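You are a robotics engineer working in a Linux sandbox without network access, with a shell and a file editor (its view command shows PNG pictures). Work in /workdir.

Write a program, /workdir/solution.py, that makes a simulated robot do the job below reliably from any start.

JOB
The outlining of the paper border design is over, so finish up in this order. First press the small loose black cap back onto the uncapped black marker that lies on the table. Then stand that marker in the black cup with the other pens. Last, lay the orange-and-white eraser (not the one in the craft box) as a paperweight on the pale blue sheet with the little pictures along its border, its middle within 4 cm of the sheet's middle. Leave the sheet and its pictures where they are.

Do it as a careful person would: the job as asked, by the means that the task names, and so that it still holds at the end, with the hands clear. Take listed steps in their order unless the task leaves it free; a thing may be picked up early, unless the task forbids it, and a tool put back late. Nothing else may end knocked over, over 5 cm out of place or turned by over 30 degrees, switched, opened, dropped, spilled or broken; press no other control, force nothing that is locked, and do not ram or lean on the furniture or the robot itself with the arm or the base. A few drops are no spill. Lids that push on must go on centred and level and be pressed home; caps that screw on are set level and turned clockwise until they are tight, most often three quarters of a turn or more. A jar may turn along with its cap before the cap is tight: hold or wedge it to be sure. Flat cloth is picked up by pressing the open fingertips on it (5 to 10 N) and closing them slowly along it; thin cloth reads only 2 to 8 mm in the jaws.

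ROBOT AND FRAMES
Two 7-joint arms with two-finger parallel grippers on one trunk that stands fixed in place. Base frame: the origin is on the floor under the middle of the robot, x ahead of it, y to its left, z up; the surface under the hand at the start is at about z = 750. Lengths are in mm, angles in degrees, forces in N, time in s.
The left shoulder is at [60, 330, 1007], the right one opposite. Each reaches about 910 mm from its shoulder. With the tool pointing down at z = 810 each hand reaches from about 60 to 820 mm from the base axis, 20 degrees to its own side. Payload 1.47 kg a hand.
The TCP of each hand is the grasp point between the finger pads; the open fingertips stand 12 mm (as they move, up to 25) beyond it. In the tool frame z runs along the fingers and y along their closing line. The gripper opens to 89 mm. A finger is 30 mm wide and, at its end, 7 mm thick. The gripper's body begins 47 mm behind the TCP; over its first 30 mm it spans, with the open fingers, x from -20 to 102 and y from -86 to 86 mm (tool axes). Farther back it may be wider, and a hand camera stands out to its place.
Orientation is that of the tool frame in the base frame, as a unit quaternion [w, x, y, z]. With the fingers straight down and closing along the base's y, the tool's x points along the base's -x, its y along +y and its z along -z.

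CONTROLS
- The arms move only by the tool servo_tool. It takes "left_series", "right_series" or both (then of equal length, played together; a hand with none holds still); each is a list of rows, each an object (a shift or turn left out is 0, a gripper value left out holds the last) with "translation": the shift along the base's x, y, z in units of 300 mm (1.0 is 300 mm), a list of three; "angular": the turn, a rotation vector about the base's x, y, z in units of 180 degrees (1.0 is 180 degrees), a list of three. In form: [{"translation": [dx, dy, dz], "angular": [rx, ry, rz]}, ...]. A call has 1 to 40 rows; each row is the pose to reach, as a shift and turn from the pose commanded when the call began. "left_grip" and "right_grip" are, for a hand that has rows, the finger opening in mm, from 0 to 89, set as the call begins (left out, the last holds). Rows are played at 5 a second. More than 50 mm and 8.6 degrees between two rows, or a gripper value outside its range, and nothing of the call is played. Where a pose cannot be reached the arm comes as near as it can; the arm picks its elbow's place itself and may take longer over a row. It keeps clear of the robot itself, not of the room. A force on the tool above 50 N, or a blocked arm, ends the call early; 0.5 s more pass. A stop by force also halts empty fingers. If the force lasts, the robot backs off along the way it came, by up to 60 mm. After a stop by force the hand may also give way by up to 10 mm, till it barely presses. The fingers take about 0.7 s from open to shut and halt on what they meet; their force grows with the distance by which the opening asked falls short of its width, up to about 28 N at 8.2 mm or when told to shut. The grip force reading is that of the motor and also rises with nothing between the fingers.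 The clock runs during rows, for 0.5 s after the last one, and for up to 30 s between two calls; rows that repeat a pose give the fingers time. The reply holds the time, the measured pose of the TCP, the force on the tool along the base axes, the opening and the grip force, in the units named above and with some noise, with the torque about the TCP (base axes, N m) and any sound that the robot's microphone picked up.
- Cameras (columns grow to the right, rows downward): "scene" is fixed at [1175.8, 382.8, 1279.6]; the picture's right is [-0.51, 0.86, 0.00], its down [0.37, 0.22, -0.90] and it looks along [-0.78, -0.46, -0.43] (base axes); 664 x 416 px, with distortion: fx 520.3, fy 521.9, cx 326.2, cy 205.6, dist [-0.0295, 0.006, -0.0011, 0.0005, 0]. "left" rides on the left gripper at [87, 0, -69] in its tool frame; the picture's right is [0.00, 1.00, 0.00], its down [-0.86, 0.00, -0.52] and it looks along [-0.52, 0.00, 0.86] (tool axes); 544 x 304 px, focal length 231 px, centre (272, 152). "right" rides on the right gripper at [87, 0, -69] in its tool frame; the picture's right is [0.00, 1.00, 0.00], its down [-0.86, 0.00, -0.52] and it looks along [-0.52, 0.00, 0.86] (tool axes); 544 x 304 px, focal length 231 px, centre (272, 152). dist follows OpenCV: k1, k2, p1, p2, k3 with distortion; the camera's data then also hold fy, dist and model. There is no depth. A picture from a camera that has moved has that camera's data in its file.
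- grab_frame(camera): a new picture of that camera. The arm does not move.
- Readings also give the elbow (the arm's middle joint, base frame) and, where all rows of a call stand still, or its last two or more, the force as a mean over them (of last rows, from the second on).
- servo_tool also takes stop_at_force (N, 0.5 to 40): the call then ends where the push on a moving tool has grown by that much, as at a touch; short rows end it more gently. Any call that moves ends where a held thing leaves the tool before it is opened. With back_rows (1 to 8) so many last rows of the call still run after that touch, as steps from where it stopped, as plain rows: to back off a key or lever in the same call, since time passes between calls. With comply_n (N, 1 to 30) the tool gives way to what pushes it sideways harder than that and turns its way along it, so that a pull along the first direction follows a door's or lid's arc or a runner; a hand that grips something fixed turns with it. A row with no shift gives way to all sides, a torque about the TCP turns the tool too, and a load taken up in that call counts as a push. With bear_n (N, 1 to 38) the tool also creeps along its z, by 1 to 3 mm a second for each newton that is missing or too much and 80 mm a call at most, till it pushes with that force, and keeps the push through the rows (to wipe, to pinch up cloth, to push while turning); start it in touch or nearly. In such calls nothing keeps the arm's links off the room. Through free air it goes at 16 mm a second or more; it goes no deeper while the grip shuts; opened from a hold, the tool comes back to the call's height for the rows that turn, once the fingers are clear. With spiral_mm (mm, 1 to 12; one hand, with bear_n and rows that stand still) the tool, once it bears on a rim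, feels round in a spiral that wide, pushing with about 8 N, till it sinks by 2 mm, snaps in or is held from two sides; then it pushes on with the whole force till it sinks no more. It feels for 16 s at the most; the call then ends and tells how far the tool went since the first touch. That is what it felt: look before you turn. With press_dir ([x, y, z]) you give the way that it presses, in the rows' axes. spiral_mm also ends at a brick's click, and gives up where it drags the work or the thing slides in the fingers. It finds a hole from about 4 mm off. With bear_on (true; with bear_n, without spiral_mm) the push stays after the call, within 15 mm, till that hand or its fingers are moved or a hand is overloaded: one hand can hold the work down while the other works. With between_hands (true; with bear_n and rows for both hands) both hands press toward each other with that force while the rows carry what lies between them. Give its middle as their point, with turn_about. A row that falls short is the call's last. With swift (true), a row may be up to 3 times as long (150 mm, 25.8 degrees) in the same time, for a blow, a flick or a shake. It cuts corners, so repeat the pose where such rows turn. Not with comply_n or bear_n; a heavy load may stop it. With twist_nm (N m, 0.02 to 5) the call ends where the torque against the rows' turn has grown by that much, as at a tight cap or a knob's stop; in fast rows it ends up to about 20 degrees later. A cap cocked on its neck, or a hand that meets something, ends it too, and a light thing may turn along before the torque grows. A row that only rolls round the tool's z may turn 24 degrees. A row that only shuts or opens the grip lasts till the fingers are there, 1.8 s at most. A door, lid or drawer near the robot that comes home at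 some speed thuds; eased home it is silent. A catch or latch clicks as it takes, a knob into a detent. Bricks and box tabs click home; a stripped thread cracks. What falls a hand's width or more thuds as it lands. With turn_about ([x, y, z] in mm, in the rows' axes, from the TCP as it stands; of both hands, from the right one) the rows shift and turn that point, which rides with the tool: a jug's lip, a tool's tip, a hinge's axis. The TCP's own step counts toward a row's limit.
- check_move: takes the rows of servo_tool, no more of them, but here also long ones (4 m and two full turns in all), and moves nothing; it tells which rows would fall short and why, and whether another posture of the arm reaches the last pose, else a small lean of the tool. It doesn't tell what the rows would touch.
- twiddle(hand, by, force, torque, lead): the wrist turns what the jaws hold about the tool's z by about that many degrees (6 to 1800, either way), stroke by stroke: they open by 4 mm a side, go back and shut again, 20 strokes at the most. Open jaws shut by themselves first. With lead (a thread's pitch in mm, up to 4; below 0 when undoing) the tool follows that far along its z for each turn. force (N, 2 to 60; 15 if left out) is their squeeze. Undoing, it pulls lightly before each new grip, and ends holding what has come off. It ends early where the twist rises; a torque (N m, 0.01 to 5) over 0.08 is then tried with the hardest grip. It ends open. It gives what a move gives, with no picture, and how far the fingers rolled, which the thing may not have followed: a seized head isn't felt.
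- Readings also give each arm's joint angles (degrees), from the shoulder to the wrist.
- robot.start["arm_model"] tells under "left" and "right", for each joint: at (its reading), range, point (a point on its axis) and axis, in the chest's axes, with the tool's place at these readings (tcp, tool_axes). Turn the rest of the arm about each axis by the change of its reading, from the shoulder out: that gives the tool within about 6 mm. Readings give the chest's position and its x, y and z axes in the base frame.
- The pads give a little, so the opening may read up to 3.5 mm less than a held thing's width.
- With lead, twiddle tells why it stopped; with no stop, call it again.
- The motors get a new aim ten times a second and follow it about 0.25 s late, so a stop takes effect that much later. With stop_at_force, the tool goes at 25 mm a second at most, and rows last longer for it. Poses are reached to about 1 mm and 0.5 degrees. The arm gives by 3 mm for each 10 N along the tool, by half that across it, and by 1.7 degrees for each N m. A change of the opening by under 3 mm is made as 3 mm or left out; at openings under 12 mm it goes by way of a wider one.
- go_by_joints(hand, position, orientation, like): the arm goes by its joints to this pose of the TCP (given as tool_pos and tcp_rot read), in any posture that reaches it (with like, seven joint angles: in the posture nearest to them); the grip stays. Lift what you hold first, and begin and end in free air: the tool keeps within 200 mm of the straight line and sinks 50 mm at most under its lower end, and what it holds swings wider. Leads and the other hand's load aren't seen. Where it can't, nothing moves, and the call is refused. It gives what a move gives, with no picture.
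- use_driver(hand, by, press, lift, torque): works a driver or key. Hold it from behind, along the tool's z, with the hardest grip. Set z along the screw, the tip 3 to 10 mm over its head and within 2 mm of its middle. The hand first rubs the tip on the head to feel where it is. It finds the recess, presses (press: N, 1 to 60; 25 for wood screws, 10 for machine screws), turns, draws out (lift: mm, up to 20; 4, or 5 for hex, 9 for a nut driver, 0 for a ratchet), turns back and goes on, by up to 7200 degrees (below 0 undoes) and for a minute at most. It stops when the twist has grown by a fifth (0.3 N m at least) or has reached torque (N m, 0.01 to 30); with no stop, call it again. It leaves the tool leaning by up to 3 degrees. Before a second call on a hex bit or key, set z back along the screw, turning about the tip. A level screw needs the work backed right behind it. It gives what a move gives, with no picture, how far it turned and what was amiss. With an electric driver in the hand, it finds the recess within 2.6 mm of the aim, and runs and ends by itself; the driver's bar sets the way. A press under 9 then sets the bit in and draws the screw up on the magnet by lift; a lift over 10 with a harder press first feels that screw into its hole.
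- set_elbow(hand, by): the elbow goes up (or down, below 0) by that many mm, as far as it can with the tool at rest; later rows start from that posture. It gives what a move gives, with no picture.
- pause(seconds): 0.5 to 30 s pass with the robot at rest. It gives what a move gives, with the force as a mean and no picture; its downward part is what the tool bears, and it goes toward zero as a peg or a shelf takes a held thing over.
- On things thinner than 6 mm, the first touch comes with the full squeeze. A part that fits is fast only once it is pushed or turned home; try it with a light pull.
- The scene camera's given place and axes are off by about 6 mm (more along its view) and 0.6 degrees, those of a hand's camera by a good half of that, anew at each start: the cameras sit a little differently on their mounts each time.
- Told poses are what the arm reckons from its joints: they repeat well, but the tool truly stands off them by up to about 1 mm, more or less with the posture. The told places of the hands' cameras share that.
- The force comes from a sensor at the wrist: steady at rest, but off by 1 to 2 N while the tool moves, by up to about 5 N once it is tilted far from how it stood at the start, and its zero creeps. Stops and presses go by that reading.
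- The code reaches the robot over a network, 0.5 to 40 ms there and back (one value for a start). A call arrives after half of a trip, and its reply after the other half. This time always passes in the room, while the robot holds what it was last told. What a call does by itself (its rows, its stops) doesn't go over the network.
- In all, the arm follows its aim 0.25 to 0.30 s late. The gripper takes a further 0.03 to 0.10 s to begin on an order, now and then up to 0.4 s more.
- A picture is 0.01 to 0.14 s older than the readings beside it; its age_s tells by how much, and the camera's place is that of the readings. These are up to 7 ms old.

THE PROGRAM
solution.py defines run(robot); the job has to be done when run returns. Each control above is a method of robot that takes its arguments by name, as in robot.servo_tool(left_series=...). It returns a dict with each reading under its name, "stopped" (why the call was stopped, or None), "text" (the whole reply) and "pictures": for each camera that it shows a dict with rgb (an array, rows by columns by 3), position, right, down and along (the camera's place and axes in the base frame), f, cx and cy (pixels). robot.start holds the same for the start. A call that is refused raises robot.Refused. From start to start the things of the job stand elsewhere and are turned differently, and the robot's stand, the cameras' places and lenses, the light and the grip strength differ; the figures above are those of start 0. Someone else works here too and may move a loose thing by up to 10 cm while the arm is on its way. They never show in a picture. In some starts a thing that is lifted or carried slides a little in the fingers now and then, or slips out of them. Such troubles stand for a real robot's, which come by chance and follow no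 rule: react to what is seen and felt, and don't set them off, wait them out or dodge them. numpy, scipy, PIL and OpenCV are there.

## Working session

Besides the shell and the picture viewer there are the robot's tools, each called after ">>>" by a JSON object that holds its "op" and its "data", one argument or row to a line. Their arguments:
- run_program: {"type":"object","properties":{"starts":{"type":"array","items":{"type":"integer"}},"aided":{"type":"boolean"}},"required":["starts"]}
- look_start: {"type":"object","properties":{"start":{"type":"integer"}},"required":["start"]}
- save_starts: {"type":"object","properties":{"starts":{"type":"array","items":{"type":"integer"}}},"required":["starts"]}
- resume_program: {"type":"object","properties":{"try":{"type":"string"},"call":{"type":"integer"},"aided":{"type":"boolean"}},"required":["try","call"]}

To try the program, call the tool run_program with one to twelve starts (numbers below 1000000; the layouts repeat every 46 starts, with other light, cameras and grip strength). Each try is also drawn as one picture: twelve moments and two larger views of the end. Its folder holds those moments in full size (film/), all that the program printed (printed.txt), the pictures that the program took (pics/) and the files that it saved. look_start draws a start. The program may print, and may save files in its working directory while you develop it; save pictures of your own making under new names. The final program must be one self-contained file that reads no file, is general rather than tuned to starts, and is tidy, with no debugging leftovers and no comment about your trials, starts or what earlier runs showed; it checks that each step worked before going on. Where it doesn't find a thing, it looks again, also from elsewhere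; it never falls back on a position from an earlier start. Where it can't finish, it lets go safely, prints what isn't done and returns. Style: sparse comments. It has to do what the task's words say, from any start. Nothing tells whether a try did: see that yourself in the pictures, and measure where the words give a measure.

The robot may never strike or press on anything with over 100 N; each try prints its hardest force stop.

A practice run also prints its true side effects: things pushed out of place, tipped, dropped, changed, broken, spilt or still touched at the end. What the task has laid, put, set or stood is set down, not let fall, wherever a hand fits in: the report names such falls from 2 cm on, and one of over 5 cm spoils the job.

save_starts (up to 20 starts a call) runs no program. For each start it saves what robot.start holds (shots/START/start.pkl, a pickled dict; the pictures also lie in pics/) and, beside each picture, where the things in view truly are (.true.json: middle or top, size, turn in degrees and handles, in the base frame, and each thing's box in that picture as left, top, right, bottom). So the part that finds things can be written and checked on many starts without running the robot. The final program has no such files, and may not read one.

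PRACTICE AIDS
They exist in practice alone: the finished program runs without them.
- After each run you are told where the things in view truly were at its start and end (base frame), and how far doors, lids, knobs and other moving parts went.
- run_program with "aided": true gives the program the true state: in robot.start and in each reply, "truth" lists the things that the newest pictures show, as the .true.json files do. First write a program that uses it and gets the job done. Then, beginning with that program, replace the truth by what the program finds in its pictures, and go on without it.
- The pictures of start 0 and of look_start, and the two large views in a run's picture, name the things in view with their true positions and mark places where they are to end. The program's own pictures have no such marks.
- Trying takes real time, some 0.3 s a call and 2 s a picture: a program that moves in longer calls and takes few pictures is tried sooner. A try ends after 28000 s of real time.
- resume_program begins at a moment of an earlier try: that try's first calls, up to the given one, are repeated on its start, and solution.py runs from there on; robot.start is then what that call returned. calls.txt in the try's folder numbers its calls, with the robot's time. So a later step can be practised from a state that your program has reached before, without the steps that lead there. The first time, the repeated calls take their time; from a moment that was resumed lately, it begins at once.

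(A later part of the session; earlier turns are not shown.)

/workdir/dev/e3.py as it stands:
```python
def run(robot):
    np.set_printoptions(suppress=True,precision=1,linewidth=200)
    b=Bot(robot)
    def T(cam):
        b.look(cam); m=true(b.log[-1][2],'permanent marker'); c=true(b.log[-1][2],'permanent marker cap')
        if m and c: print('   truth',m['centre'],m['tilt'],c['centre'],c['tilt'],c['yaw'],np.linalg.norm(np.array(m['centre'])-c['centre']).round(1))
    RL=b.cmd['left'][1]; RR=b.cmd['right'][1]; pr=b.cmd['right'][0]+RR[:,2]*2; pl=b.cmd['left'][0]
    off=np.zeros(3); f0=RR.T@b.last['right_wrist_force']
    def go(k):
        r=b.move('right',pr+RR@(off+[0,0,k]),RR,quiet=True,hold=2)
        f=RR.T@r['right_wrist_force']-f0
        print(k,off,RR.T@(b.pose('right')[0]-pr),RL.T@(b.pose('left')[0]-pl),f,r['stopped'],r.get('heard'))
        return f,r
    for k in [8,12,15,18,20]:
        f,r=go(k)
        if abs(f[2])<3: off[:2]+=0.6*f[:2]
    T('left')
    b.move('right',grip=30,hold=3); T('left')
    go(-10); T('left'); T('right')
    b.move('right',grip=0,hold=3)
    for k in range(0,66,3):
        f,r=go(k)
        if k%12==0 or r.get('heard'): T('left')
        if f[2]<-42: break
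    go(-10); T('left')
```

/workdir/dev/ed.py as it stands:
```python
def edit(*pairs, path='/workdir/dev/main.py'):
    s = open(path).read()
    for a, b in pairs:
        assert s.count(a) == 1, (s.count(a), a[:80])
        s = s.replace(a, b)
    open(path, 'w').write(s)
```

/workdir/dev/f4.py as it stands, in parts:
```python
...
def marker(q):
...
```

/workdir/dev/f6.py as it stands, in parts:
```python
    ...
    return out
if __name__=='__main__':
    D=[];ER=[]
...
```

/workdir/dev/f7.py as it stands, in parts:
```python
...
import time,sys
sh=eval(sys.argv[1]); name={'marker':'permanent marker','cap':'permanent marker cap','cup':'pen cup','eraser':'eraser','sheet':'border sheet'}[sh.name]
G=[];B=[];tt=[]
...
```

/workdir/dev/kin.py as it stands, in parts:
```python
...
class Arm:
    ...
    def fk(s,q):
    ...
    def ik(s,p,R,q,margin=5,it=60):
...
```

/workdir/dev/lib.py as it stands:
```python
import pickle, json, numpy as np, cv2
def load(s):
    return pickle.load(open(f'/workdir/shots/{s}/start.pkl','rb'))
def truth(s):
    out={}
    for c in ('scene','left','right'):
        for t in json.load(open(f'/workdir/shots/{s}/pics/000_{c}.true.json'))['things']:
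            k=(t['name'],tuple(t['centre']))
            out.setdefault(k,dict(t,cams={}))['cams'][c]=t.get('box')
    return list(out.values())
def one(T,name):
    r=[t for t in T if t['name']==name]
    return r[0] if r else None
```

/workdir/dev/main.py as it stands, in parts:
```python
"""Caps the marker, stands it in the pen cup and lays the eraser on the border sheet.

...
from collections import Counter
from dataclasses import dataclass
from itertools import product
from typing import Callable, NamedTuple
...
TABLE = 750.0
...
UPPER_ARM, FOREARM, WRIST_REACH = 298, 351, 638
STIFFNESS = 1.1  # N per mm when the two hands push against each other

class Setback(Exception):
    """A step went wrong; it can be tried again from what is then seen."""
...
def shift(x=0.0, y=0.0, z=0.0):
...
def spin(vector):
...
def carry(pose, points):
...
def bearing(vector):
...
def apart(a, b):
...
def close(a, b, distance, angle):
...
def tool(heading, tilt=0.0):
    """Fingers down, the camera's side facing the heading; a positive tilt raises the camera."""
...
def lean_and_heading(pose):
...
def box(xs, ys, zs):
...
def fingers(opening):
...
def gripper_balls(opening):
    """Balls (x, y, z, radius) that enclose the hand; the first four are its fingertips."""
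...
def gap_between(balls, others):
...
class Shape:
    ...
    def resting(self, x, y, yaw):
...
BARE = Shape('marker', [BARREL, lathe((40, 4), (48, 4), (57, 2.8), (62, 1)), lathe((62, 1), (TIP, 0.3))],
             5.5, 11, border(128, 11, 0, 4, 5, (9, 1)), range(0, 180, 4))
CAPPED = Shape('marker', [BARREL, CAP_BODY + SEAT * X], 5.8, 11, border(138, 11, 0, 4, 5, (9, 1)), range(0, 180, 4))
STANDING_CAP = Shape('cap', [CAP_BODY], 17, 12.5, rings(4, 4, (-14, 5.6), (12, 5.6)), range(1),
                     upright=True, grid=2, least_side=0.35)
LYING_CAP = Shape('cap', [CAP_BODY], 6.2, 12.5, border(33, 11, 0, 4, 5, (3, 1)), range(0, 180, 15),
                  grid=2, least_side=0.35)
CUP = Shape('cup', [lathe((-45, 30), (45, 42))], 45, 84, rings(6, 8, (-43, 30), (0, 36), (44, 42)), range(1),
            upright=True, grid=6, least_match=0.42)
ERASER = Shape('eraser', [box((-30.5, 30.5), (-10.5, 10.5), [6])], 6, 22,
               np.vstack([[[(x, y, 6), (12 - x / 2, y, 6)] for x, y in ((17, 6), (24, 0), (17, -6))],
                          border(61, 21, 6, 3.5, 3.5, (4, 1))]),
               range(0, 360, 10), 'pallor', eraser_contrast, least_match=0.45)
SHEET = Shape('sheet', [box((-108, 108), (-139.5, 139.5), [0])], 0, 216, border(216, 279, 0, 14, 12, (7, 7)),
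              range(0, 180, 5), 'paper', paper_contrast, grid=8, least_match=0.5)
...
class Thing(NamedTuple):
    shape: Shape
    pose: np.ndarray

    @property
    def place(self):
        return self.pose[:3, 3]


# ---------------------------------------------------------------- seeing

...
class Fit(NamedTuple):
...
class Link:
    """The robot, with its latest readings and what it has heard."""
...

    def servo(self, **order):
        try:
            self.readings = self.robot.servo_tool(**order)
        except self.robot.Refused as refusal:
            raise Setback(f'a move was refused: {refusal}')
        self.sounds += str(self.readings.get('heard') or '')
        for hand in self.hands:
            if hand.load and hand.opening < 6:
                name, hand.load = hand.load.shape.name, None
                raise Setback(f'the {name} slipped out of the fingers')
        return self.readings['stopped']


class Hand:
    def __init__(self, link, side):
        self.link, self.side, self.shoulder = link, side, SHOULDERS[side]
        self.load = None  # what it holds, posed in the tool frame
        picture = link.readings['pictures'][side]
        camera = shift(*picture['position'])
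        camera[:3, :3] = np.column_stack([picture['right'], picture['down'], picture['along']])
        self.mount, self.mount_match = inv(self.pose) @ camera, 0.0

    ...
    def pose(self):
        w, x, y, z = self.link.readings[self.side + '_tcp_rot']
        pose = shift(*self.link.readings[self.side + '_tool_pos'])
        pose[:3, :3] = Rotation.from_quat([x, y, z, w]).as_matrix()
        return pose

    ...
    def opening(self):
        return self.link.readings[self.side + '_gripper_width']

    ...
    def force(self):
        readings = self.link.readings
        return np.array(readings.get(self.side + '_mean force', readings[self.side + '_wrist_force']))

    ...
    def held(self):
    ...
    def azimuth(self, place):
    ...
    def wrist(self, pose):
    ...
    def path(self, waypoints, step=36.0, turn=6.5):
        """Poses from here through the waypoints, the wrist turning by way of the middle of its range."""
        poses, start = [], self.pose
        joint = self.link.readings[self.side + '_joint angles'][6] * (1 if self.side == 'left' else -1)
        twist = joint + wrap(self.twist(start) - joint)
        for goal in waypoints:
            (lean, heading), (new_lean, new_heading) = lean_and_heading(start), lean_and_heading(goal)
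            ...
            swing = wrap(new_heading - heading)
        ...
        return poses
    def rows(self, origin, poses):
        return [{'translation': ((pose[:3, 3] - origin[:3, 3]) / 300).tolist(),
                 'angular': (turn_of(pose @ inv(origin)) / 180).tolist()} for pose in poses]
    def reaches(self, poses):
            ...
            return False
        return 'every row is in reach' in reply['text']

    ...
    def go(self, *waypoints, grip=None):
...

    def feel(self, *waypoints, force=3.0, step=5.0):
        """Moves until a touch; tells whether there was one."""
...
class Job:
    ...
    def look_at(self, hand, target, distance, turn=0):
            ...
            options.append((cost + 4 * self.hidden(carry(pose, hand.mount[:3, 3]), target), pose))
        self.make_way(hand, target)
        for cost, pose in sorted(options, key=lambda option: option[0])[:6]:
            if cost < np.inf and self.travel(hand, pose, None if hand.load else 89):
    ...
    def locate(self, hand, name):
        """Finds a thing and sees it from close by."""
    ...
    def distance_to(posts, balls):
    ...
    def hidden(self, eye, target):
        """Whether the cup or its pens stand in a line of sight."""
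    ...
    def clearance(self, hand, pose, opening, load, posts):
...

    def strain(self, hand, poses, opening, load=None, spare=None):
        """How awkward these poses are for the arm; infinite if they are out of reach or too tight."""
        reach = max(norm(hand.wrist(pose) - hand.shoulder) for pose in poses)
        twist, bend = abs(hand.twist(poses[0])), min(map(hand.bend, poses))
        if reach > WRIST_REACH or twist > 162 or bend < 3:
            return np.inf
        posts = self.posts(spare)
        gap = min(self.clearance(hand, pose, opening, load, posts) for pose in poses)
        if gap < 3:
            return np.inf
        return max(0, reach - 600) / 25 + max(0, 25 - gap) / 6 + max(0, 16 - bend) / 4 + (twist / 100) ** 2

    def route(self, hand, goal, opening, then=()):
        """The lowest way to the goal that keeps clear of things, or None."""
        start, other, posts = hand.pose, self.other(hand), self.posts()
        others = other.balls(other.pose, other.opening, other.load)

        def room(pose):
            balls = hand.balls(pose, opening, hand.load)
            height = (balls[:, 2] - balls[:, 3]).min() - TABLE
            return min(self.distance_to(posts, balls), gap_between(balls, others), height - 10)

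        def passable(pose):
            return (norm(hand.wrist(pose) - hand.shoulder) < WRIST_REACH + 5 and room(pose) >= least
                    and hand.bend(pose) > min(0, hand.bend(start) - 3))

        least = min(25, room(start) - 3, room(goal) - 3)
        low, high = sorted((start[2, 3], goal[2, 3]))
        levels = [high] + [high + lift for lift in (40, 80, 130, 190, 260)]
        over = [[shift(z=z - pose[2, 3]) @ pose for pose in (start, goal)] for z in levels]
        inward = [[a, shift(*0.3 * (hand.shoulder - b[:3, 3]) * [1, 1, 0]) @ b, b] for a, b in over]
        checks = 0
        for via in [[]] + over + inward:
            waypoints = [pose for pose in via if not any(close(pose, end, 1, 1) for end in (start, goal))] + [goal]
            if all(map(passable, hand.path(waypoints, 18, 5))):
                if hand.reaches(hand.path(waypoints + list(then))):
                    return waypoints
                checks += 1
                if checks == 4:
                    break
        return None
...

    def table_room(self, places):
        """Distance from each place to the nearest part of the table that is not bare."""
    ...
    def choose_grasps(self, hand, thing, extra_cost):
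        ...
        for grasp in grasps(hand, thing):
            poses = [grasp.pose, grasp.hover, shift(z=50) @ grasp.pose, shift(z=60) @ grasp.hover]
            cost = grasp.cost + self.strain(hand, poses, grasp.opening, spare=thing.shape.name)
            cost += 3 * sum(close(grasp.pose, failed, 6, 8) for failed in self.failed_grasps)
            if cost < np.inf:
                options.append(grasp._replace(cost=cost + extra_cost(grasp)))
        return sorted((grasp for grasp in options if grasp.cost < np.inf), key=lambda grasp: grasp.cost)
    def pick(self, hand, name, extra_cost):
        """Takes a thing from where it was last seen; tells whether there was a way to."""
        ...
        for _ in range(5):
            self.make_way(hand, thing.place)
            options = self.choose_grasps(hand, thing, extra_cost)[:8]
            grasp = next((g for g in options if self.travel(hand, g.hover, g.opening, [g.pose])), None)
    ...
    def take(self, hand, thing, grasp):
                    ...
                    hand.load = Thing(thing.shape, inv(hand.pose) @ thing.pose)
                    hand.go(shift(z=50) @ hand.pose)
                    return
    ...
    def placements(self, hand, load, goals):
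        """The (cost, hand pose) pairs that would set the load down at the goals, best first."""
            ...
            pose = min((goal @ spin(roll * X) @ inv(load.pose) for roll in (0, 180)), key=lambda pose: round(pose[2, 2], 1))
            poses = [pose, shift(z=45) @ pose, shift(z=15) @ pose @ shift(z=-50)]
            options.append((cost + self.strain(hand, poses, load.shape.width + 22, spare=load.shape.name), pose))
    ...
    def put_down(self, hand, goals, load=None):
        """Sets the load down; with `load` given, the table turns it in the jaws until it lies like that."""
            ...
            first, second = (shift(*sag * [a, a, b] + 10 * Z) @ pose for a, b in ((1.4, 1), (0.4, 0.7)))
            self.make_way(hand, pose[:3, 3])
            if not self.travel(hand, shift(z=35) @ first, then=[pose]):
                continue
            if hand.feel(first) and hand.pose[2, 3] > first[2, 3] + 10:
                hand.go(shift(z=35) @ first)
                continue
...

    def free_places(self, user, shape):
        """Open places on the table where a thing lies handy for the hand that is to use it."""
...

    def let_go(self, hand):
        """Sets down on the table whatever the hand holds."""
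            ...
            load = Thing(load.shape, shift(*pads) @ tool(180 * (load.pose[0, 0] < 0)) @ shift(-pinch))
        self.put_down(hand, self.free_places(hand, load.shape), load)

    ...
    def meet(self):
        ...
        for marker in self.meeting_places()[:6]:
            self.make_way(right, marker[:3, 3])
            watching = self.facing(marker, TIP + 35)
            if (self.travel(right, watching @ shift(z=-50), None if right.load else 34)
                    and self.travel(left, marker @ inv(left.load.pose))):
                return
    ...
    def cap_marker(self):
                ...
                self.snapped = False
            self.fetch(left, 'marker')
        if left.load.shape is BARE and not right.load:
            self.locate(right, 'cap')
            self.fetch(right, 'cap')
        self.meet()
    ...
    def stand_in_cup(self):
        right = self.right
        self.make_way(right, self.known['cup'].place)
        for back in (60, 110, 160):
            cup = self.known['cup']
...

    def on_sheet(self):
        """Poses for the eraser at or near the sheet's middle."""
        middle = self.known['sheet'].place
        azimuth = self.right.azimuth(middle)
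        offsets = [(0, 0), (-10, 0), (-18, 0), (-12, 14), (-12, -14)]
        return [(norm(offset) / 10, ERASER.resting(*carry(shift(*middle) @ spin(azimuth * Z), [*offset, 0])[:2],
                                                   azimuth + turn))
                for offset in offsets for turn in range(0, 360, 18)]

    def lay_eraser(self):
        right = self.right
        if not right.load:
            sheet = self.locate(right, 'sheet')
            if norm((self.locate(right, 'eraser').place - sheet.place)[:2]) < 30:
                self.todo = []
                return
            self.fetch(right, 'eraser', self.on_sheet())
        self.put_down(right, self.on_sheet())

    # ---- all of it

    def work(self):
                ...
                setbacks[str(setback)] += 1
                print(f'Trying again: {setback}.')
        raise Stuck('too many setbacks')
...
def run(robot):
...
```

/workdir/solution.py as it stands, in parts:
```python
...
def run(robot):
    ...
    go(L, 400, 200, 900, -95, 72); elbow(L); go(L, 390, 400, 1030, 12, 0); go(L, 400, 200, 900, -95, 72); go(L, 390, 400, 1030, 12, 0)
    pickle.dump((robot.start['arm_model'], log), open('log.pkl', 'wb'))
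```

```bash
cd /workdir && python - <<'E'
import sys,re; sys.path.insert(0,'dev')
from ed import edit
s=open('dev/main.py').read()
def between(a,b): i=s.index(a); return s[i:s.index(b,i)]
edit(
("""    @property
    def force(self):""", """    @property
    def joints(self):
        return self.link.readings[self.side + '_joint angles']

    @property
    def force(self):"""),
("""        joint = self.link.readings[self.side + '_joint angles'][6] * (1 if self.side == 'left' else -1)
""", """        joint = self.joints[6] * self.sign
"""),
("""        self.load = None  # what it holds""", """        self.sign = 1 if side == 'left' else -1
        self.load = None  # what it holds"""),
("""    def feel(self, *waypoints""", """    def centre_elbow(self):
        \"\"\"Brings an elbow that has drifted aside back into the arm's plane, so that no joint winds up.\"\"\"
        link, (_, lean, roll, *others) = self.link, self.joints
        if abs(roll) < 18:
            return
        like = [-self.sign * self.azimuth(self.wrist(self.pose)), lean * np.cos(np.radians(roll)), 0, *others]
        with suppress(link.robot.Refused):
            link.note(link.robot.go_by_joints(hand=self.side, position=link.readings[self.side + '_tool_pos'],
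                                              orientation=link.readings[self.side + '_tcp_rot'],
                                              like=[float(angle) for angle in like]))

    def feel(self, *waypoints"""),
(between("    def servo(self, **order):", "class Hand:"), """    def servo(self, **order):
        try:
            return self.note(self.robot.servo_tool(**order))
        except self.robot.Refused as refusal:
            raise Setback(f'a move was refused: {refusal}')

    def note(self, readings):
        self.readings = readings
        self.sounds += str(readings.get('heard') or '')
        for hand in self.hands:
            if hand.load and hand.opening < 6:
                name, hand.load = hand.load.shape.name, None
                raise Setback(f'the {name} slipped out of the fingers')
        return readings['stopped']


"""),
("from dataclasses import", "from contextlib import suppress\nfrom dataclasses import"),
(between("    def strain(self, hand, poses", "    def table_room("), '''    def strain(self, hand, poses, opening, load=None, spare=None):
        """How awkward these poses are for the arm; infinite if they are out of reach or too tight."""
        reach = max(norm(hand.wrist(pose) - hand.shoulder) for pose in poses)
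        if reach > WRIST_REACH:
            return np.inf
        twist, bend = abs(hand.twist(poses[0])), min(map(hand.bend, poses))
        if twist > 162 or bend < 3:
            return np.inf
        posts = self.posts(spare)
        gap = min(self.clearance(hand, pose, opening, load, posts) for pose in poses)
        if gap < 3:
            return np.inf
        return max(0, reach - 600) / 25 + max(0, 25 - gap) / 6 + max(0, 16 - bend) / 4 + (twist / 100) ** 2

    def room_gauge(self, hand, opening):
        """A function that tells how much room the hand would have in a pose."""
        other, posts = self.other(hand), self.posts()
        others = other.balls(other.pose, other.opening, other.load)

        def room(pose):
            balls = hand.balls(pose, opening, hand.load)
            height = (balls[:, 2] - balls[:, 3]).min() - TABLE
            return min(self.distance_to(posts, balls), gap_between(balls, others), height - 10)

        return room

    def routes(self, hand, goal, opening):
        """Ways to the goal that keep clear of things, the lowest first."""
        start, room = hand.pose, self.room_gauge(hand, opening)
        least, least_bend = min(25, room(start) - 3, room(goal) - 3), min(0, hand.bend(start) - 3)

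        def passable(poses):
            return all(norm(hand.wrist(pose) - hand.shoulder) < WRIST_REACH + 5 and room(pose) >= least
                       and hand.bend(pose) > least_bend for pose in poses[2::3] + poses[1::3] + poses[::3])

        def exits(pose, level):
            turned = spin(hand.azimuth(pose[:3, 3]) * Z)
            offsets = carry(turned, box((0, -50, -120, 50), (0, -70, 70), [level - pose[2, 3]]))
            return [(norm(offset[:2]), shift(*offset) @ pose) for offset in offsets
                    if passable([shift(*step) @ pose for step in np.linspace(0, offset, int(norm(offset) / 15) + 2)])]

        if passable(hand.path([goal], 18, 5)):
            yield [goal]
        for level in max(start[2, 3], goal[2, 3]) + np.array([0, 40, 80, 130, 190, 260]):
            pairs = sorted(product(exits(start, level), exits(goal, level)), key=lambda pair: pair[0][0] + pair[1][0])
            for (_, first), (_, last) in pairs[:25]:
                via = [pose for pose in (first, last) if not close(pose, start, 1, 1) and not close(pose, goal, 1, 1)]
                if via and passable(hand.path(via + [goal], 18, 5)):
                    yield via + [goal]
                    break

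    def travel(self, hand, goal, opening=None, then=()):
        """Goes to the goal if there is a clear way, and `then` could be reached from there."""
        if apart(hand.pose, goal)[0] > 100 and self.room_gauge(hand, hand.opening)(hand.pose) > 30:
            hand.centre_elbow()
        for waypoints in islice(self.routes(hand, goal, max(opening or 0, hand.opening)), 3):
            if hand.reaches(hand.path(waypoints + list(then))):
                hand.go(*waypoints, grip=opening)
                return True
        return False

    def park(self, hand, beyond=300):
        """Takes the hand out to its own side; a load stays low and over the table."""
        options = []
        for x, y, z in product((350, 430), range(-200, 481, 60), (870, 950, 1030) if hand.load else (1030, 1100)):
            place = np.array([x, hand.sign * y, z], float)
            pose = shift(*place) @ tool(hand.azimuth(place))
            cost = self.strain(hand, [pose], hand.opening, hand.load) + apart(hand.pose, pose)[0] / 200
            if hand.load:
                cost += max(0, 130 - self.table_room(place)) / 40 + (z - 870) / 80
            options.append((cost + max(0, beyond - y) / 10, pose))
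        for cost, pose in sorted(options, key=lambda option: option[0])[:4]:
            if cost < np.inf and self.travel(hand, pose):
                return

    def make_way(self, hand, place):
        other = self.other(hand)
        beyond = min(other.sign * place[1] + 200, 420)
        if other.sign * other.pose[1, 3] < beyond - 45:
            self.park(other, beyond)

'''),
("from itertools import product", "from itertools import islice, product"),
("""            poses = [grasp.pose, grasp.hover, shift(z=50) @ grasp.pose, shift(z=60) @ grasp.hover]
""", """            poses = [grasp.pose, grasp.hover, shift(z=LIFT) @ grasp.pose]
"""),
("hand.go(shift(z=50) @ hand.pose)", "hand.go(shift(z=LIFT) @ hand.pose)"),
("STIFFNESS = 1.1", "LIFT = 65  # above the odds and ends on the table\nSTIFFNESS = 1.1"),
("poses = [pose, shift(z=45) @ pose, shift(z=15)", "poses = [pose, shift(z=LIFT) @ pose, shift(z=15)"),
("self.travel(hand, shift(z=35) @ first, then", "self.travel(hand, shift(z=LIFT - 10) @ first, then"),
("hand.go(shift(z=35) @ first)", "hand.go(shift(z=LIFT - 10) @ first)"),
(between("    def free_places(self", "    def let_go("), '''    def free_places(self, shape):
        """Poses for a thing on open parts of the table, with their costs."""
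        spots, posts, places = box(range(320, 561, 40), range(-120, 321, 40), [TABLE]), self.posts(shape.name), []
        room = np.minimum(self.table_room(spots), [self.distance_to(posts, np.append(s, 0)[None]) - 40 for s in spots])
        costs = np.maximum(130 - room, 0) / 20 + norm(spots - [420, 80, TABLE], axis=1) / 150 + 100 * (room < 25)
        for _ in range(5):
            i = costs.argmin()
            places += [(costs[i], shape.resting(*spots[i, :2], yaw)) for yaw in range(0, 360, 30) if costs[i] < 100]
            costs[norm(spots - spots[i], axis=1) < 90] = 100
        return places

    def fetch(self, name, users, goals=None):
        """One of the hands takes a thing as the next step needs it, first moving it to a better place if need be."""
        shape, costs = self.known[name].shape, {}

        def cost_of_placing(hand, thing, grasp, places):
            load = Thing(thing.shape, inv(grasp.pose) @ thing.pose)
            key = hand, id(places), tuple(load.pose.round(2).flat)
            if key not in costs:
                costs[key] = min((cost for cost, _ in self.placements(hand, load, places)), default=np.inf)
            return costs[key]

        def cost_of_use(hand, thing, grasp):
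            return np.inf if not grasp.ready else cost_of_placing(hand, thing, grasp, goals) if goals else 0

        def cost_of_moving(hand, thing, grasp):
            return cost_of_placing(hand, thing, grasp, handy)

        def ranked(hands, thing, extra_cost):
            best = [(self.choose_grasps(hand, thing, extra_cost)[:1], hand) for hand in hands]
            return sorted(((grasp[0].cost, hand) for grasp, hand in best if grasp), key=lambda option: option[0])

        for _, hand in ranked(users, self.known[name], cost_of_use):
            if self.pick(hand, name, cost_of_use):
                return hand
        handy = [(cost + use, pose) for cost, pose in self.free_places(shape)
                 for use, _ in ranked(users, Thing(shape, pose), cost_of_use)[:1]]
        movers = [hand for _, hand in ranked(self.link.hands, self.known[name], cost_of_moving)]
        for hand in sorted(movers, key=lambda hand: hand.load is not None):
            self.let_go(hand)
            if self.pick(hand, name, cost_of_moving):
                self.put_down(hand, handy)
                raise Setback(f'the {name} had to be moved to a better place first')
        raise Setback(f'there is no way to take the {name}')

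'''),
("cost + extra_cost(grasp))", "cost + extra_cost(hand, thing, grasp))"),
("self.free_places(hand, load.shape), load)", "self.free_places(load.shape), load)"),
("self.fetch(left, 'marker')", "self.fetch('marker', [left])"),
("self.fetch(right, 'cap')", "self.fetch('cap', [right])"),
(between("    def on_sheet(self):", "    # ---- all of it"), '''    def on_sheet(self):
        """Poses for the eraser at or near the sheet's middle."""
        middle = self.known['sheet'].place
        offsets = [(0, 0), (-10, 0), (-20, 0), (-14, 14), (-14, -14), (0, 20), (0, -20), (14, 14), (14, -14)]
        return [(norm(offset) / 10, ERASER.resting(*middle[:2] + offset, yaw))
                for offset in offsets for yaw in range(0, 360, 15)]

    def lay_eraser(self):
        hand = next((hand for hand in self.link.hands if hand.load), None)
        if hand is None:
            sheet = self.locate(self.right, 'sheet')
            if norm((self.locate(self.right, 'eraser').place - sheet.place)[:2]) < 30:
                self.todo = []
                return
            hand = self.fetch('eraser', self.link.hands, self.on_sheet())
        self.put_down(hand, self.on_sheet())

'''),
)
E
cat > dev/mock.py <<'E'
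"""Kinematic stand-in for the robot, to test the planning offline."""
import sys, time, io, contextlib, collections; sys.path.insert(0,'/workdir/dev')
import main as M
from main import *
from kin import Arm
from lib import load, truth, one
np.set_printoptions(suppress=True, precision=0, linewidth=200)
class Refused(Exception): pass
def Tof(p,R): T=np.eye(4); T[:3,:3]=R; T[:3,3]=p; return T
class Mock:
    Refused=Refused
    def __init__(s,n,seed,slip,move):
        s.start=load(n); s.rng=np.random.default_rng(seed); s.slip=slip; s.move=move; s.log=[]; s.calls=0
        s.arm={h:Arm(s.start['arm_model'][h],np.array([0,0,1007.])) for h in ('left','right')}
        s.q={h:np.array(s.start[h+'_joint angles']) for h in s.arm}; s.open={h:89. for h in s.arm}; s.held={h:None for h in s.arm}
        T=truth(n); s.w={}
        def c(name): return one(T,name)['centre']
        s.w['marker']=Thing(BARE,BARE.resting(*c('permanent marker')[:2],0))
        s.w['cap']=Thing(STANDING_CAP,STANDING_CAP.resting(*c('permanent marker cap')[:2],0))
        s.w['cup']=Thing(CUP,CUP.resting(*c('pen cup')[:2],0))
        e=one(T,'eraser'); s.w['eraser']=Thing(ERASER,ERASER.resting(*e['centre'][:2],[v for k,v in e.items() if 'turn' in k or 'yaw' in k][0]))
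        s.w['sheet']=Thing(SHEET,SHEET.resting(*c('border sheet')[:2],4))
        sh=s.w['sheet'].place; s.edge=(sh[0]-590,sh[1]-160); s.incup=False; s.stats=collections.defaultdict(float); s.stats['cup']=999; s.stats['hands']=999; s.anchor=None; s.carried=0
    def T(s,h): p,R,_,_=s.arm[h].fk(s.q[h]); return Tof(p,R)
    def reply(s,stopped=None):
        r=dict(stopped=stopped,text='',clock=0)
        for h in s.arm:
            T=s.T(h); x,y,z,w=Rotation.from_matrix(T[:3,:3]).as_quat()
            r.update({h+'_tool_pos':list(T[:3,3]),h+'_tcp_rot':[w,x,y,z],h+'_gripper_width':s.open[h],h+'_joint angles':list(s.q[h]),h+'_wrist_force':[0,0,0]})
        if s.anchor is not None: r['right_wrist_force']=list(-1.1*(s.T('right')[:3,3]-s.anchor))
        return r
    def poses(s,h,rows):
        T=s.T(h); out=[]
        for r in rows:
            P=spin(np.array(r['angular'])*180)@T; P[:3,3]=T[:3,3]+300*np.array(r['translation']); out.append(P)
        return out
    def check_move(s,**k):
        (key,rows),=k.items(); h=key[:-7]; q=s.q[h]; s.calls+=1
        assert len(rows)<=40
        for P in s.poses(h,rows):
            q,e=s.arm[h].ik(P[:3,3],P[:3,:3],q,0,30)
            if e>3: s.stats['short']+=1; s.log.append(f'short {h} {q.round()}'); return dict(text='short')
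        return dict(text='every row is in reach')
    def land(s,name,shape,p,spread):
        for _ in range(200):
            a=s.rng.uniform(0,6.3); d=s.rng.uniform(0.2,1)*spread; x,y=p[0]+d*np.cos(a),p[1]+d*np.sin(a); sh=s.w['sheet'].place
            t=Thing(shape,shape.resting(x,y,s.rng.uniform(0,360))); pts=carry(t.pose,shape.balls()[:,:3])
            ok=x>s.edge[0]+20 and y>s.edge[1]+20 and x<sh[0]+100 and not(x>sh[0]-130 and y>sh[1]+110)
            for k,o in s.w.items():
                if k not in(name,'sheet'):
                    op=carry(o.pose,o.shape.balls()[:,:3]); ok&=norm(pts[:,None,:2]-op[:,:2],axis=2).min()>(45 if k=='cup' else 25)+(35 if name=='cup' else 0)
            if ok: break
        s.w[name]=t; s.log.append(f'LAND {name} {t.place} {bearing(t.pose[:3,0]):.0f}')
    def grip(s,h,g):
        T=s.T(h); o='left' if h=='right' else 'right'
        if g>0:
            if s.held[h]:
                t=Thing(s.held[h].shape,T@s.held[h].pose); s.held[h]=None; s.anchor=None; name=t.shape.name
                if s.held[o] and s.held[o].shape.name=='marker' and norm(s.T(o)[:3,3]-T[:3,3])<130:
                    if name=='cap': s.held[o]=Thing(CAPPED,s.held[o].pose)
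                elif name=='marker' and norm((t.place-s.w['cup'].place)[:2])<25: s.incup=True
                else:
                    assert t.place[2]<775,('dropped',name,t.place)
                    s.w[name]=Thing(t.shape,t.shape.resting(*t.place[:2],bearing(t.pose[:3,0])))
            s.open[h]=g; return
        if s.held[h]: return
        s.open[h]=0; pad=carry(T,15*Z)
        cands=dict(s.w)
        if s.held[o]: cands['other']=Thing(s.held[o].shape,s.T(o)@s.held[o].pose)
        for k,t in cands.items():
            if k in('cup','sheet'): continue
            if norm(carry(t.pose,t.shape.balls()[:,:3])-pad,axis=1).min()<20:
                s.held[h]=Thing(t.shape,inv(T)@t.pose); s.open[h]=61 if t.shape is ERASER and abs(s.held[h].pose[1,0])>.7 else t.shape.width
                if k=='other': s.anchor=T[:3,3]
                else: del s.w[k]
                return
    def audit(s,h):
        q=s.q[h]; st=s.stats; st['q3']=max(st['q3'],abs(q[2])); st['q5']=max(st['q5'],abs(q[4])); st['q7']=max(st['q7'],abs(q[6]))
        T=s.T(h); b=gripper_balls(s.open[h]); _,_,P,_=s.arm[h].fk(q)
        B=np.vstack([np.column_stack([carry(T,b[:,:3]),b[:,3]]),[(*(P[4]+t*(P[3]-P[4])),48) for t in (0,.15,.3,.5)]])
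        x,y,_=s.w['cup'].place
        st['cup']=min(st['cup'],Job.distance_to(np.array([(x,y,38,795),(x,y,46,870),(x,y,56,900)]),B)) if not(s.held[h] and s.held[h].shape is CAPPED or s.incup and norm((T[:3,3]-s.w['cup'].place)[:2])<25) else st['cup']
        s.__dict__[h+'B']=B
        if hasattr(s,'leftB') and hasattr(s,'rightB'): st['hands']=min(st['hands'],gap_between(s.leftB,s.rightB))
    def servo_tool(s,stop_at_force=None,**k):
        s.calls+=1; h='left' if 'left_series' in k else 'right'; rows=k[h+'_series']; assert len(rows)<=40
        if h+'_grip' in k: s.grip(h,k[h+'_grip'])
        last=s.T(h)
        for P in s.poses(h,rows):
            d,a=apart(P,last); last=P
            if d>50 or a>8.6: raise Refused(f'row too long {d} {a}')
            s.q[h],e=s.arm[h].ik(P[:3,3],P[:3,:3],s.q[h],0,30); s.audit(h); T=s.T(h)
            if s.held[h] and s.anchor is None:
                s.carried+=d
                if not stop_at_force and s.rng.random()<s.slip*d:
                    t=s.held[h]; s.held[h]=None; s.open[h]=0
                    s.land(t.shape.name,LYING_CAP if t.shape.name=='cap' else t.shape,(T@t.pose)[:3,3],110); return s.reply('left the tool')
            if stop_at_force:
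                low=carry(T,np.vstack(fingers(s.open[h])))[:,2].min()
                if s.held[h]: low=min(low,carry(T@s.held[h].pose,np.vstack(s.held[h].shape.parts))[:,2].min()-(12 if s.held[h].shape is ERASER else 0.5))
                if low<750.3: return s.reply('touch')
        if not any(s.held.values()) and len(rows)>6 and not stop_at_force and s.rng.random()<s.move:
            name=s.rng.choice([k for k in s.w if k not in('sheet','cup')] or ['none'])
            if name in s.w and norm((s.w[name].place-s.w['sheet'].place)[:2])>50: s.land(name,s.w[name].shape,s.w[name].place,100)
        return s.reply()
    def go_by_joints(s,hand,position,orientation,like):
        s.calls+=1; T=s.T(hand); q,e=s.arm[hand].ik(T[:3,3],T[:3,:3],like,0,100)
        if e>1: s.stats['refused']+=1; raise Refused('no')
        q0=s.q[hand]; dev=0
        for t in np.linspace(0,1,7): s.q[hand]=q0+t*(q-q0); s.audit(hand); dev=max(dev,apart(s.T(hand),T)[0])
        s.stats['dev']=max(s.stats['dev'],dev); s.stats['resets']+=1; s.log.append(f'reset {hand} {q0.round()} {q.round()} dev {dev:.0f}')
        return s.reply()
class Eye:
    def __init__(s,hand): s.T=hand.pose@hand.mount; s.open=1
    def without(s,*a): return 1
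    def sees(s,p):
        l=carry(inv(s.T),p); return l[2]>20 and abs(l[0]/l[2])<1.1 and abs(l[1]/l[2])<.62 and l[2]<700
def patch(R):
    def look(self,hand): R.calls+=1; return Eye(hand)
    def spot(self,view,name):
        t=R.w.get(name)
        if t is None: return []
        if isinstance(view,Eye) and (not view.sees(t.place) or name!='sheet' and self.hidden(view.T[:3,3],t.place) and self.distance_to(self.posts()[:3],np.linspace([*view.T[:3,3],0],[*t.place,0],20))<1): return []
        return [t]
    Job.look=look; Job.spot=spot
    M.fit_resting=lambda view,thing: Fit(R.w[thing.shape.name].pose if thing.shape.name in R.w else thing.pose,1,1,1)
    M.fit_held=lambda views,thing,pivot,least=0: thing.pose
    M.fit=lambda views,parts,start,*a,**k: Fit(start,1,0 if len(parts)>4 else 1,1)
    M.free_spot=lambda view,cup: cup.place
    def push(self,direction,limit,stroke):
        self.right.go(shift(*direction*(stroke-8))@self.right.pose); self.snapped=True
    Job.push=push
    def travel(self,hand,goal,*a,**k):
        r=_travel(self,hand,goal,*a,**k); l,h=lean_and_heading(goal); R.log.append(f'travel {hand.side} {goal[:3,3]} h{h:.0f} l{norm(l):.0f} {r} {R.q[hand.side].round()}'); R.stats['noroute']+=not r; return r
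    Job.travel=travel
_travel=Job.travel
def trial(n,seed=0,slip=0,move=0,show=False):
    R=Mock(n,seed,slip,move); patch(R); out=io.StringIO(); t=time.process_time()
    class Tee(io.StringIO):
        def write(s,x):
            if x.strip(): R.log.append('PRINT '+x.strip())
            return super().write(x)
    out=Tee()
    with contextlib.redirect_stdout(out):
        try: M.run(R)
        except Exception as e:
            import traceback; print('CRASH',traceback.format_exc()[-400:])
    off=norm((R.w['eraser'].place-R.w['sheet'].place)[:2]) if 'eraser' in R.w else -1
    ok=R.incup and 0<=off<40 and not any(R.held.values())
    msgs=collections.Counter(l.replace('Trying again: ','').replace('the ','') for l in out.getvalue().splitlines() if l!='Done.')
    if show: print('\n'.join(R.log))
    return ok,f"{n}/{seed} {'ok' if ok else 'FAIL'} off{off:.0f} calls{R.calls} cpu{time.process_time()-t:.0f} carry{R.carried:.0f} "+' '.join(f'{k}{v:.0f}' for k,v in R.stats.items() if v)+' '+'; '.join(f'{v}x {k}' for k,v in msgs.items()),dict(R.stats),msgs
def _t(a): return trial(*a)
if __name__=='__main__':
    a=sys.argv[1:]
    if a[0]=='one': print(trial(int(a[1]),int(a[2]),float(a[3]),float(a[4]),True)[1])
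    else:
        from multiprocessing import Pool
        jobs=[(n,seed*100+n,float(a[2]),float(a[3])) for seed in eval(a[1]) for n in eval(a[0])]
        with Pool(2) as p: res=p.map(_t,jobs,1)
        open('/workdir/dev/mock.out','w').write('\n'.join(r[1] for r in res))
        for ok,text,st,_ in res:
            if not ok or st['cup']<3 or st['hands']<0 or st['q5']>110 or st['q3']>80: print(text[:420])
        print(sum(r[0] for r in res),'of',len(res),{k:round(max(r[2].get(k,0) for r in res)) for k in ('q3','q5','q7','dev','short','noroute')},sum((r[3] for r in res),collections.Counter()).most_common(12))
E
python dev/mock.py one 1 0 0 0 | cut -c1-200
```

```text
reset left [  64.  -30.  -24.  116.  -12.   92. -138.] [  34.  -26.   -4.  116.   -2.   90. -149.] dev 5
travel left [400. 278. 896.] h-9 l10 True [ -7. -27.  17. 157.  12.  40.  -9.]
travel left [399. 280. 841.] h0 l0 True [-13. -13.  22. 153.   7.  39.   3.]
travel right [408. 112. 908.] h52 l10 True [ 51.  14.   1. 112.  -0.  44.   0.]
travel right [400. 100. 852.] h52 l0 True [ 51.  22.   1. 108.  -0.  50.   0.]
reset left [-13. -13.  22. 153.   8.  39.   3.] [  7. -12.   2. 153.   1.  39.   8.] dev 1
travel left [430. 400. 870.] h11 l0 True [ -3.  -9.  -8. 144.  -2.  45.   1.]
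travel right [ 397.  146. 1024.] h-5 l18 True [ 54.   9.  -3. 101.  13.  55.  50.]
travel left [403. 216. 874.] h-95 l72 True [   1.   13.  -19.  139.   64.   88. -156.]
travel right [ 557. -145. 1090.] h20 l25 True [ 54. -11. -31. 115.  -8.  49.   6.]
travel right [ 613. -124. 1090.] h20 l25 True [ 54.   3. -35. 103.   3.  50.  -2.]
travel right [ 656. -109. 1090.] h20 l25 True [ 51.  14. -35.  91.  11.  53.  -7.]
travel right [ 657. -107. 1024.] h20 l22 True [ 50.  18. -34.  96.  14.  48.  -9.]
reset right [ 50.  18. -34.  96.  14.  48.  -9.] [24. 15. -4. 96.  1. 47. -1.] dev 7
travel right [741. -72. 974.] h21 l34 True [23. 30. -3. 90.  3. 27. -2.]
travel right [519.  62. 897.] h40 l10 True [ 37.  22.   4. 102.  -2.  45.   1.]
travel right [ 430. -160. 1030.] h25 l0 True [ 28. -14.  -3. 121.  -1.  73.   1.]
reset left [  -4.   14.  -23.  134.   58.   94. -155.] [ -28.   13.    2.  134.   55.   90. -152.] dev 2
travel left [485.  14. 837.] h57 l35 True [ 26.  31.  27. 104. -50.  72. 135.]
travel right [ 430. -280. 1030.] h8 l0 True [ 20. -21. -11. 127.  -4.  74.   4.]
reset left [ 23.  28.  27. 106. -50.  69. 133.] [ 44.  26.   2. 107. -40.  63. 127.] dev 5
travel left [780. -44. 844.] h-60 l35 True [  4.  71.  44.  51. -24.  40. -33.]
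travel left [ 430.  160. 1030.] h-25 l0 True [-35. -24.  51. 120.  19.  76. -16.]
travel right [741. -72. 974.] h21 l34 True [26. 30. -6. 90.  6. 27. -3.]
travel right [772. -60. 896.] h21 l22 True [24. 48. -6. 65.  6. 44. -3.]
reset left [-35. -24.  51. 120.  19.  76. -16.] [ 21. -14.   4. 121.   1.  73.  -1.] dev 19
travel left [ 430.  340. 1030.] h2 l0 True [  8. -21.  -8. 127.  -3.  74.   3.]
travel right [ 430. -340. 1030.] h-2 l0 True [ 16. -22. -15. 127.  -6.  74.   5.]
PRINT Done.
1/0 ok off0 calls113 cpu5 carry1959 cup19 hands-53 q359 q564 q7156 dev19 resets6 
```

```bash
cd /workdir && python - <<'E'
import sys,re; sys.path.insert(0,'dev')
from ed import edit
s=open('dev/main.py').read()
def between(a,b): i=s.index(a); return s[i:s.index(b,i)]
edit((between("    def travel(self", "    def table_room("), '''    def travel(self, hand, goal, opening=None, then=(), alone=True):
        """Goes to the goal if there is a clear way, and `then` could be reached from there."""
        if alone:
            self.make_way(hand, [goal, *then])
        if apart(hand.pose, goal)[0] > 100 and self.room_gauge(hand, hand.opening)(hand.pose) > 30:
            hand.centre_elbow()
        for waypoints in islice(self.routes(hand, goal, opening or hand.opening), 3):
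            if hand.reaches(hand.path(waypoints + list(then))):
                hand.go(*waypoints, grip=opening)
                return True
        return False

    def make_way(self, hand, poses):
        """Takes the other hand out of the way of these poses."""
        other = self.other(hand)
        needed = np.vstack([hand.balls(pose, 60, hand.load) for pose in poses])
        if gap_between(needed, other.balls(other.pose, other.opening, other.load)) < 60:
            self.park(other, needed)

    def park(self, hand, needed=None):
        """Takes the hand out to its own side; a load stays low and over the table."""
        options = []
        for x, y, z in product((350, 430), range(-200, 481, 60), (870, 950, 1030) if hand.load else (1030, 1100)):
            place = np.array([x, hand.sign * y, z], float)
            pose = shift(*place) @ tool(hand.azimuth(place))
            cost = self.strain(hand, [pose], hand.opening, hand.load) + apart(hand.pose, pose)[0] / 200
            if needed is not None:
                cost += max(0, 90 - gap_between(needed, hand.balls(pose, hand.opening, hand.load))) / 8
            if hand.load:
                cost += max(0, 130 - self.table_room(place)) / 40 + (z - 870) / 80
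            else:
                cost += max(0, 400 - y) / 50
            options.append((cost, pose))
        for cost, pose in sorted(options, key=lambda option: option[0])[:4]:
            if cost < np.inf and self.travel(hand, pose, alone=False):
                return

'''),
("""        if passable(hand.path([goal], 18, 5)):
""", """        if room(goal) < 0:
            return
        if passable(hand.path([goal], 18, 5)):
"""),
("        self.make_way(hand, target)\n", ""),
("            self.make_way(hand, thing.place)\n", ""),
("            self.make_way(hand, pose[:3, 3])\n", ""),
("            self.make_way(right, marker[:3, 3])\n", ""),
("        self.make_way(right, self.known['cup'].place)\n", ""),
("self.travel(left, marker @ inv(left.load.pose))", "self.travel(left, marker @ inv(left.load.pose), alone=False)"),
)
E
time python dev/mock.py "range(46)" "[0]" 0 0
```

```text
multiprocessing.pool.RemoteTraceback: 
"""
Traceback (most recent call last):
  File "/workdir/dev/mock.py", line 153, in _t
    def _t(a): return trial(*a)
                      ~~~~~^^^^
  File "/workdir/dev/mock.py", line 138, in trial
    R=Mock(n,seed,slip,move); patch(R); out=io.StringIO(); t=time.process_time()
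  File "/workdir/dev/mock.py", line 19, in __init__
    s.w['cap']=Thing(STANDING_CAP,STANDING_CAP.resting(*c('permanent marker cap')[:2],0))
                                                        ~^^^^^^^^^^^^^^^^^^^^^^^^
  File "/workdir/dev/mock.py", line 17, in c
    def c(name): return one(T,name)['centre']
                        ~~~~~~~~~~~^^^^^^^^^^
TypeError: 'NoneType' object is not subscriptable
"""

The above exception was the direct cause of the following exception:

Traceback (most recent call last):
  File "/workdir/dev/mock.py", line 160, in <module>
    with Pool(2) as p: res=p.map(_t,jobs,1)
                           ~~~~~^^^^^^^^^^^
TypeError: 'NoneType' object is not subscriptable

real	1m27.200s
user	2m39.920s
sys	0m0.457s
```

```bash
cd /workdir && python - <<'E'
import sys; sys.path.insert(0,'dev')
from lib import *
for s in range(46):
    T=truth(s); m=[n for n in ('permanent marker','permanent marker cap','pen cup','eraser','border sheet') if not one(T,n)]
    if m: print(s,m)
print(one(truth(0),'eraser'))
from ed import edit
edit(("        def c(name): return one(T,name)['centre']","""        def c(name):
            if one(T,name): return one(T,name)['centre']
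            return np.add(c('permanent marker'),{'permanent marker cap':[13,-180,0],'border sheet':[400,-336,0]}[name])"""),path='dev/mock.py')
E
time python dev/mock.py "range(46)" "[0]" 0 0 2>&1 | tail -30
```

```text
5 ['permanent marker cap']
7 ['permanent marker cap']
9 ['permanent marker cap']
12 ['permanent marker cap']
13 ['permanent marker cap']
14 ['permanent marker cap']
15 ['permanent marker cap']
16 ['permanent marker cap']
23 ['permanent marker cap']
26 ['permanent marker cap']
28 ['permanent marker cap']
30 ['permanent marker cap']
31 ['permanent marker cap']
32 ['permanent marker cap']
33 ['permanent marker cap']
34 ['permanent marker cap']
40 ['permanent marker cap']
41 ['permanent marker cap']
44 ['permanent marker cap']
45 ['permanent marker cap']
{'name': 'eraser', 'centre': [335.0, -53.0, 756.0], 'size': [62.0, 22.0, 12.0], 'yaw': 114.0, 'tilt': 0, 'foot_top_z': [750.0, 762.0], 'box': [338, 236, 369, 247], 'cams': {'scene': [338, 236, 369, 247], 'left': [59, 5, 107, 41], 'right': [320, 43, 359, 71]}}
4/4 ok off20 calls105 cpu5 carry2363 cup-8 hands15 q381 q564 q7160 dev20 resets5 
14/14 FAIL off314 calls116 cpu41 carry1461 cup51 hands15 q327 q573 q7154 dev5 resets2 7x there is no way to take eraser.; 1x Stopping: too many setbacks.; 1x Not done: lay eraser on sheet.
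17/17 FAIL off354 calls118 cpu46 carry1545 cup57 hands15 q330 q573 q7154 dev6 resets4 7x there is no way to take eraser.; 1x Stopping: too many setbacks.; 1x Not done: lay eraser on sheet.
29/29 FAIL off295 calls104 cpu2 carry2363 cup68 hands15 q325 q572 q7154 dev5 resets1 7x marker cannot be brought over cup.; 1x Stopping: too many setbacks.; 1x CRASH l(**order)); 1x                      ~~~~~~~~~~~~~~~~~~~~~^^^^^^^^^; 1x   File "/workdir/dev/mock.py", line 89, in servo_tool; 1x     if h+'_grip' in k: s.grip(h,k[h+'_grip']); 1x                        ~~~~~~^^^^^^^^^^^^^^^^; 1x   File "/workdir/dev/moc
39/39 ok off20 calls105 cpu6 carry2076 cup-9 hands15 q339 q565 q7156 dev9 resets5 
44/44 FAIL off422 calls106 cpu2 carry2287 cup10 hands33 q337 q554 q7164 dev6 resets2 7x marker cannot be brought over cup.; 1x Stopping: too many setbacks.; 1x CRASH *order)); 1x                      ~~~~~~~~~~~~~~~~~~~~~^^^^^^^^^; 1x   File "/workdir/dev/mock.py", line 89, in servo_tool; 1x     if h+'_grip' in k: s.grip(h,k[h+'_grip']); 1x                        ~~~~~~^^^^^^^^^^^^^^^^; 1x   File "/workdir/dev/mock.p
42 of 46 {'q3': 81, 'q5': 77, 'q7': 173, 'dev': 42, 'short': 0, 'noroute': 0} [('there is no way to take eraser.', 14), ('marker cannot be brought over cup.', 14), ('Stopping: too many setbacks.', 4), ('Not done: lay eraser on sheet.', 2), ('                     ~~~~~~~~~~~~~~~~~~~~~^^^^^^^^^', 2), ('  File "/workdir/dev/mock.py", line 89, in servo_tool', 2), ("    if h+'_grip' in k: s.grip(h,k[h+'_grip'])", 2), ('                       ~~~~~~^^^^^^^^^^^^^^^^', 2), ('  File "/workdir/dev/mock.py", line 65, in grip', 2), ("    assert t.place[2]<775,('dropped',name,t.place)", 2), ('           ^^^^^^^^^^^^^^', 2), ('', 2)]
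real	2m37.681s
user	4m48.045s
sys	0m0.639s
```

```bash
cd /workdir && python - <<'E'
import sys; sys.path.insert(0,'dev')
from lib import *
for s in (4,39,14,17,29,44,1,25):
    T=truth(s); print(s,[ (n[:3],one(T,n)['centre'][:2]) for n in ('pen cup','eraser','border sheet') if one(T,n)], one(T,'eraser')['yaw'])
E
python dev/mock.py one 4 4 0 0 | tail -16 | cut -c1-160; python dev/mock.py one 29 29 0 0 | sed -n 8,16p | cut -c1-160
```

```text
4 [('pen', [655.0, -78.0]), ('era', [256.0, -154.0]), ('bor', [787.0, -56.0])] 123.0
39 [('pen', [670.0, -133.0]), ('era', [489.0, -214.0]), ('bor', [787.0, -156.0])] 84.0
14 [('pen', [588.0, -76.0]), ('era', [544.0, 7.0]), ('bor', [837.0, -106.0])] -161.0
17 [('pen', [704.0, -132.0]), ('era', [500.0, -213.0]), ('bor', [837.0, -106.0])] -178.0
29 [('pen', [657.0, 130.0]), ('era', [542.0, -97.0]), ('bor', [837.0, -106.0])] 33.0
44 [('pen', [593.0, 202.0]), ('era', [477.0, 115.0]), ('bor', [837.0, -106.0])] 35.0
1 [('pen', [659.0, -108.0]), ('era', [509.0, 52.0]), ('bor', [787.0, -56.0])] 57.0
25 [('pen', [637.0, -159.0]), ('era', [463.0, 77.0]), ('bor', [787.0, -106.0])] -61.0
travel right [ 554. -120. 1090.] h23 l25 True [ 38.  -8. -14. 114.  -3.  49.   2.]
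travel right [ 609.  -97. 1090.] h23 l25 True [ 38.   4. -15. 101.   1.  50.  -1.]
travel right [ 652.  -79. 1090.] h23 l25 True [ 36.  14. -15.  89.   5.  53.  -3.]
travel right [ 652.  -78. 1024.] h23 l22 True [ 36.  17. -15.  94.   6.  47.  -4.]
travel right [740. -73. 973.] h21 l34 True [ 32.  30. -13.  90.  12.  27.  -8.]
travel right [ 265. -145.  897.] h42 l10 True [ 47. -45.  -5. 169.  -5.  47.   4.]
travel right [ 272. -178.  839.] h123 l30 True [ 71. -42. -64. 165. -11.  47. -98.]
reset right [ 72. -42. -60. 167.  -9.  44. -94.] [  35.  -25.  -14.  165.   31.   50. -124.] dev 16
travel right [800. -71. 844.] h60 l30 True [ 21.  61. -13.  53.  42.  51. -66.]
travel right [740. -73. 973.] h21 l34 True [ 47.  34. -33.  89.  32.  30. -20.]
travel right [785. -75. 896.] h19 l22 True [ 36.  54. -31.  61.  31.  50. -14.]
reset left [  -4.   14.  -23.  134.   58.   94. -155.] [ -28.   13.    2.  134.   55.   90. -152.] dev 2
travel left [ 430.  400. 1030.] h11 l0 True [-33. -21.  19. 126.   7.  74.  -6.]
travel right [ 430. -400. 1030.] h-11 l0 True [ 44. -30. -44. 126. -21.  78.  19.]
PRINT Done.
4/4 ok off20 calls105 cpu5 carry2363 cup-8 hands15 q381 q564 q7160 dev20 resets5 
travel left [403. 156. 874.] h-95 l72 True [   5.   11.  -13.  142.   72.   82. -154.]
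travel right [ 571.   64. 1090.] h38 l25 True [28. 14. 11. 89. -4. 53.  2.]
travel right [ 619.  100. 1090.] h38 l25 True [30. 28. 11. 68. -6. 59.  3.]
PRINT Trying again: the marker cannot be brought over the cup.
travel right [ 571.   64. 1090.] h38 l25 True [28. 14. 11. 89. -4. 53.  2.]
travel right [ 619.  100. 1090.] h38 l25 True [30. 28. 11. 68. -6. 59.  3.]
PRINT Trying again: the marker cannot be brought over the cup.
travel right [ 571.   64. 1090.] h38 l25 True [28. 14. 12. 89. -4. 53.  2.]
travel right [ 619.  100. 1090.] h38 l25 True [30. 28. 11. 68. -7. 59.  3.]
```

```bash
cd /workdir && cp dev/main.py solution.py && cat >> solution.py <<'E'

def run(robot):
    import pickle
    link = Link(robot); L, R = link.hands; log = []
    def go(h, x, y, z, hd, tilt): h.centre_elbow(); h.go(shift(x, y, z) @ tool(hd, tilt))
    def snap(*cams):
        for c in cams: log.append((c, robot.grab_frame(camera=c)['pictures'][c], R.joints, R.pose, L.joints, L.pose))
    go(L, 450, 330, 1050, 0, 0); go(R, 600, -200, 1000, 15, 20); go(R, 800, -120, 830, 15, 30)
    go(L, 620, 200, 1000, -85, 95); snap('scene', 'left')
    go(R, 620, -150, 1000, 18, 0); go(R, 500, -150, 850, 22, 0); snap('scene', 'left')
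    go(L, 520, 250, 1050, -30, 30)
    pickle.dump((robot.start['arm_model'], log), open('log.pkl', 'wb'))
E
python - <<'E'
import sys; sys.path.insert(0,'/workdir/dev')
from lib import *
print([(s,one(truth(s),'pen cup')['centre'][:2]) for s in range(46) if one(truth(s),'pen cup')['centre'][0]<520])
E
```

```text
[(9, [462.0, -132.0]), (15, [503.0, 49.0]), (23, [484.0, 49.0]), (28, [507.0, -195.0]), (30, [508.0, 72.0]), (32, [439.0, -105.0]), (33, [482.0, 8.0]), (34, [506.0, 88.0])]
```

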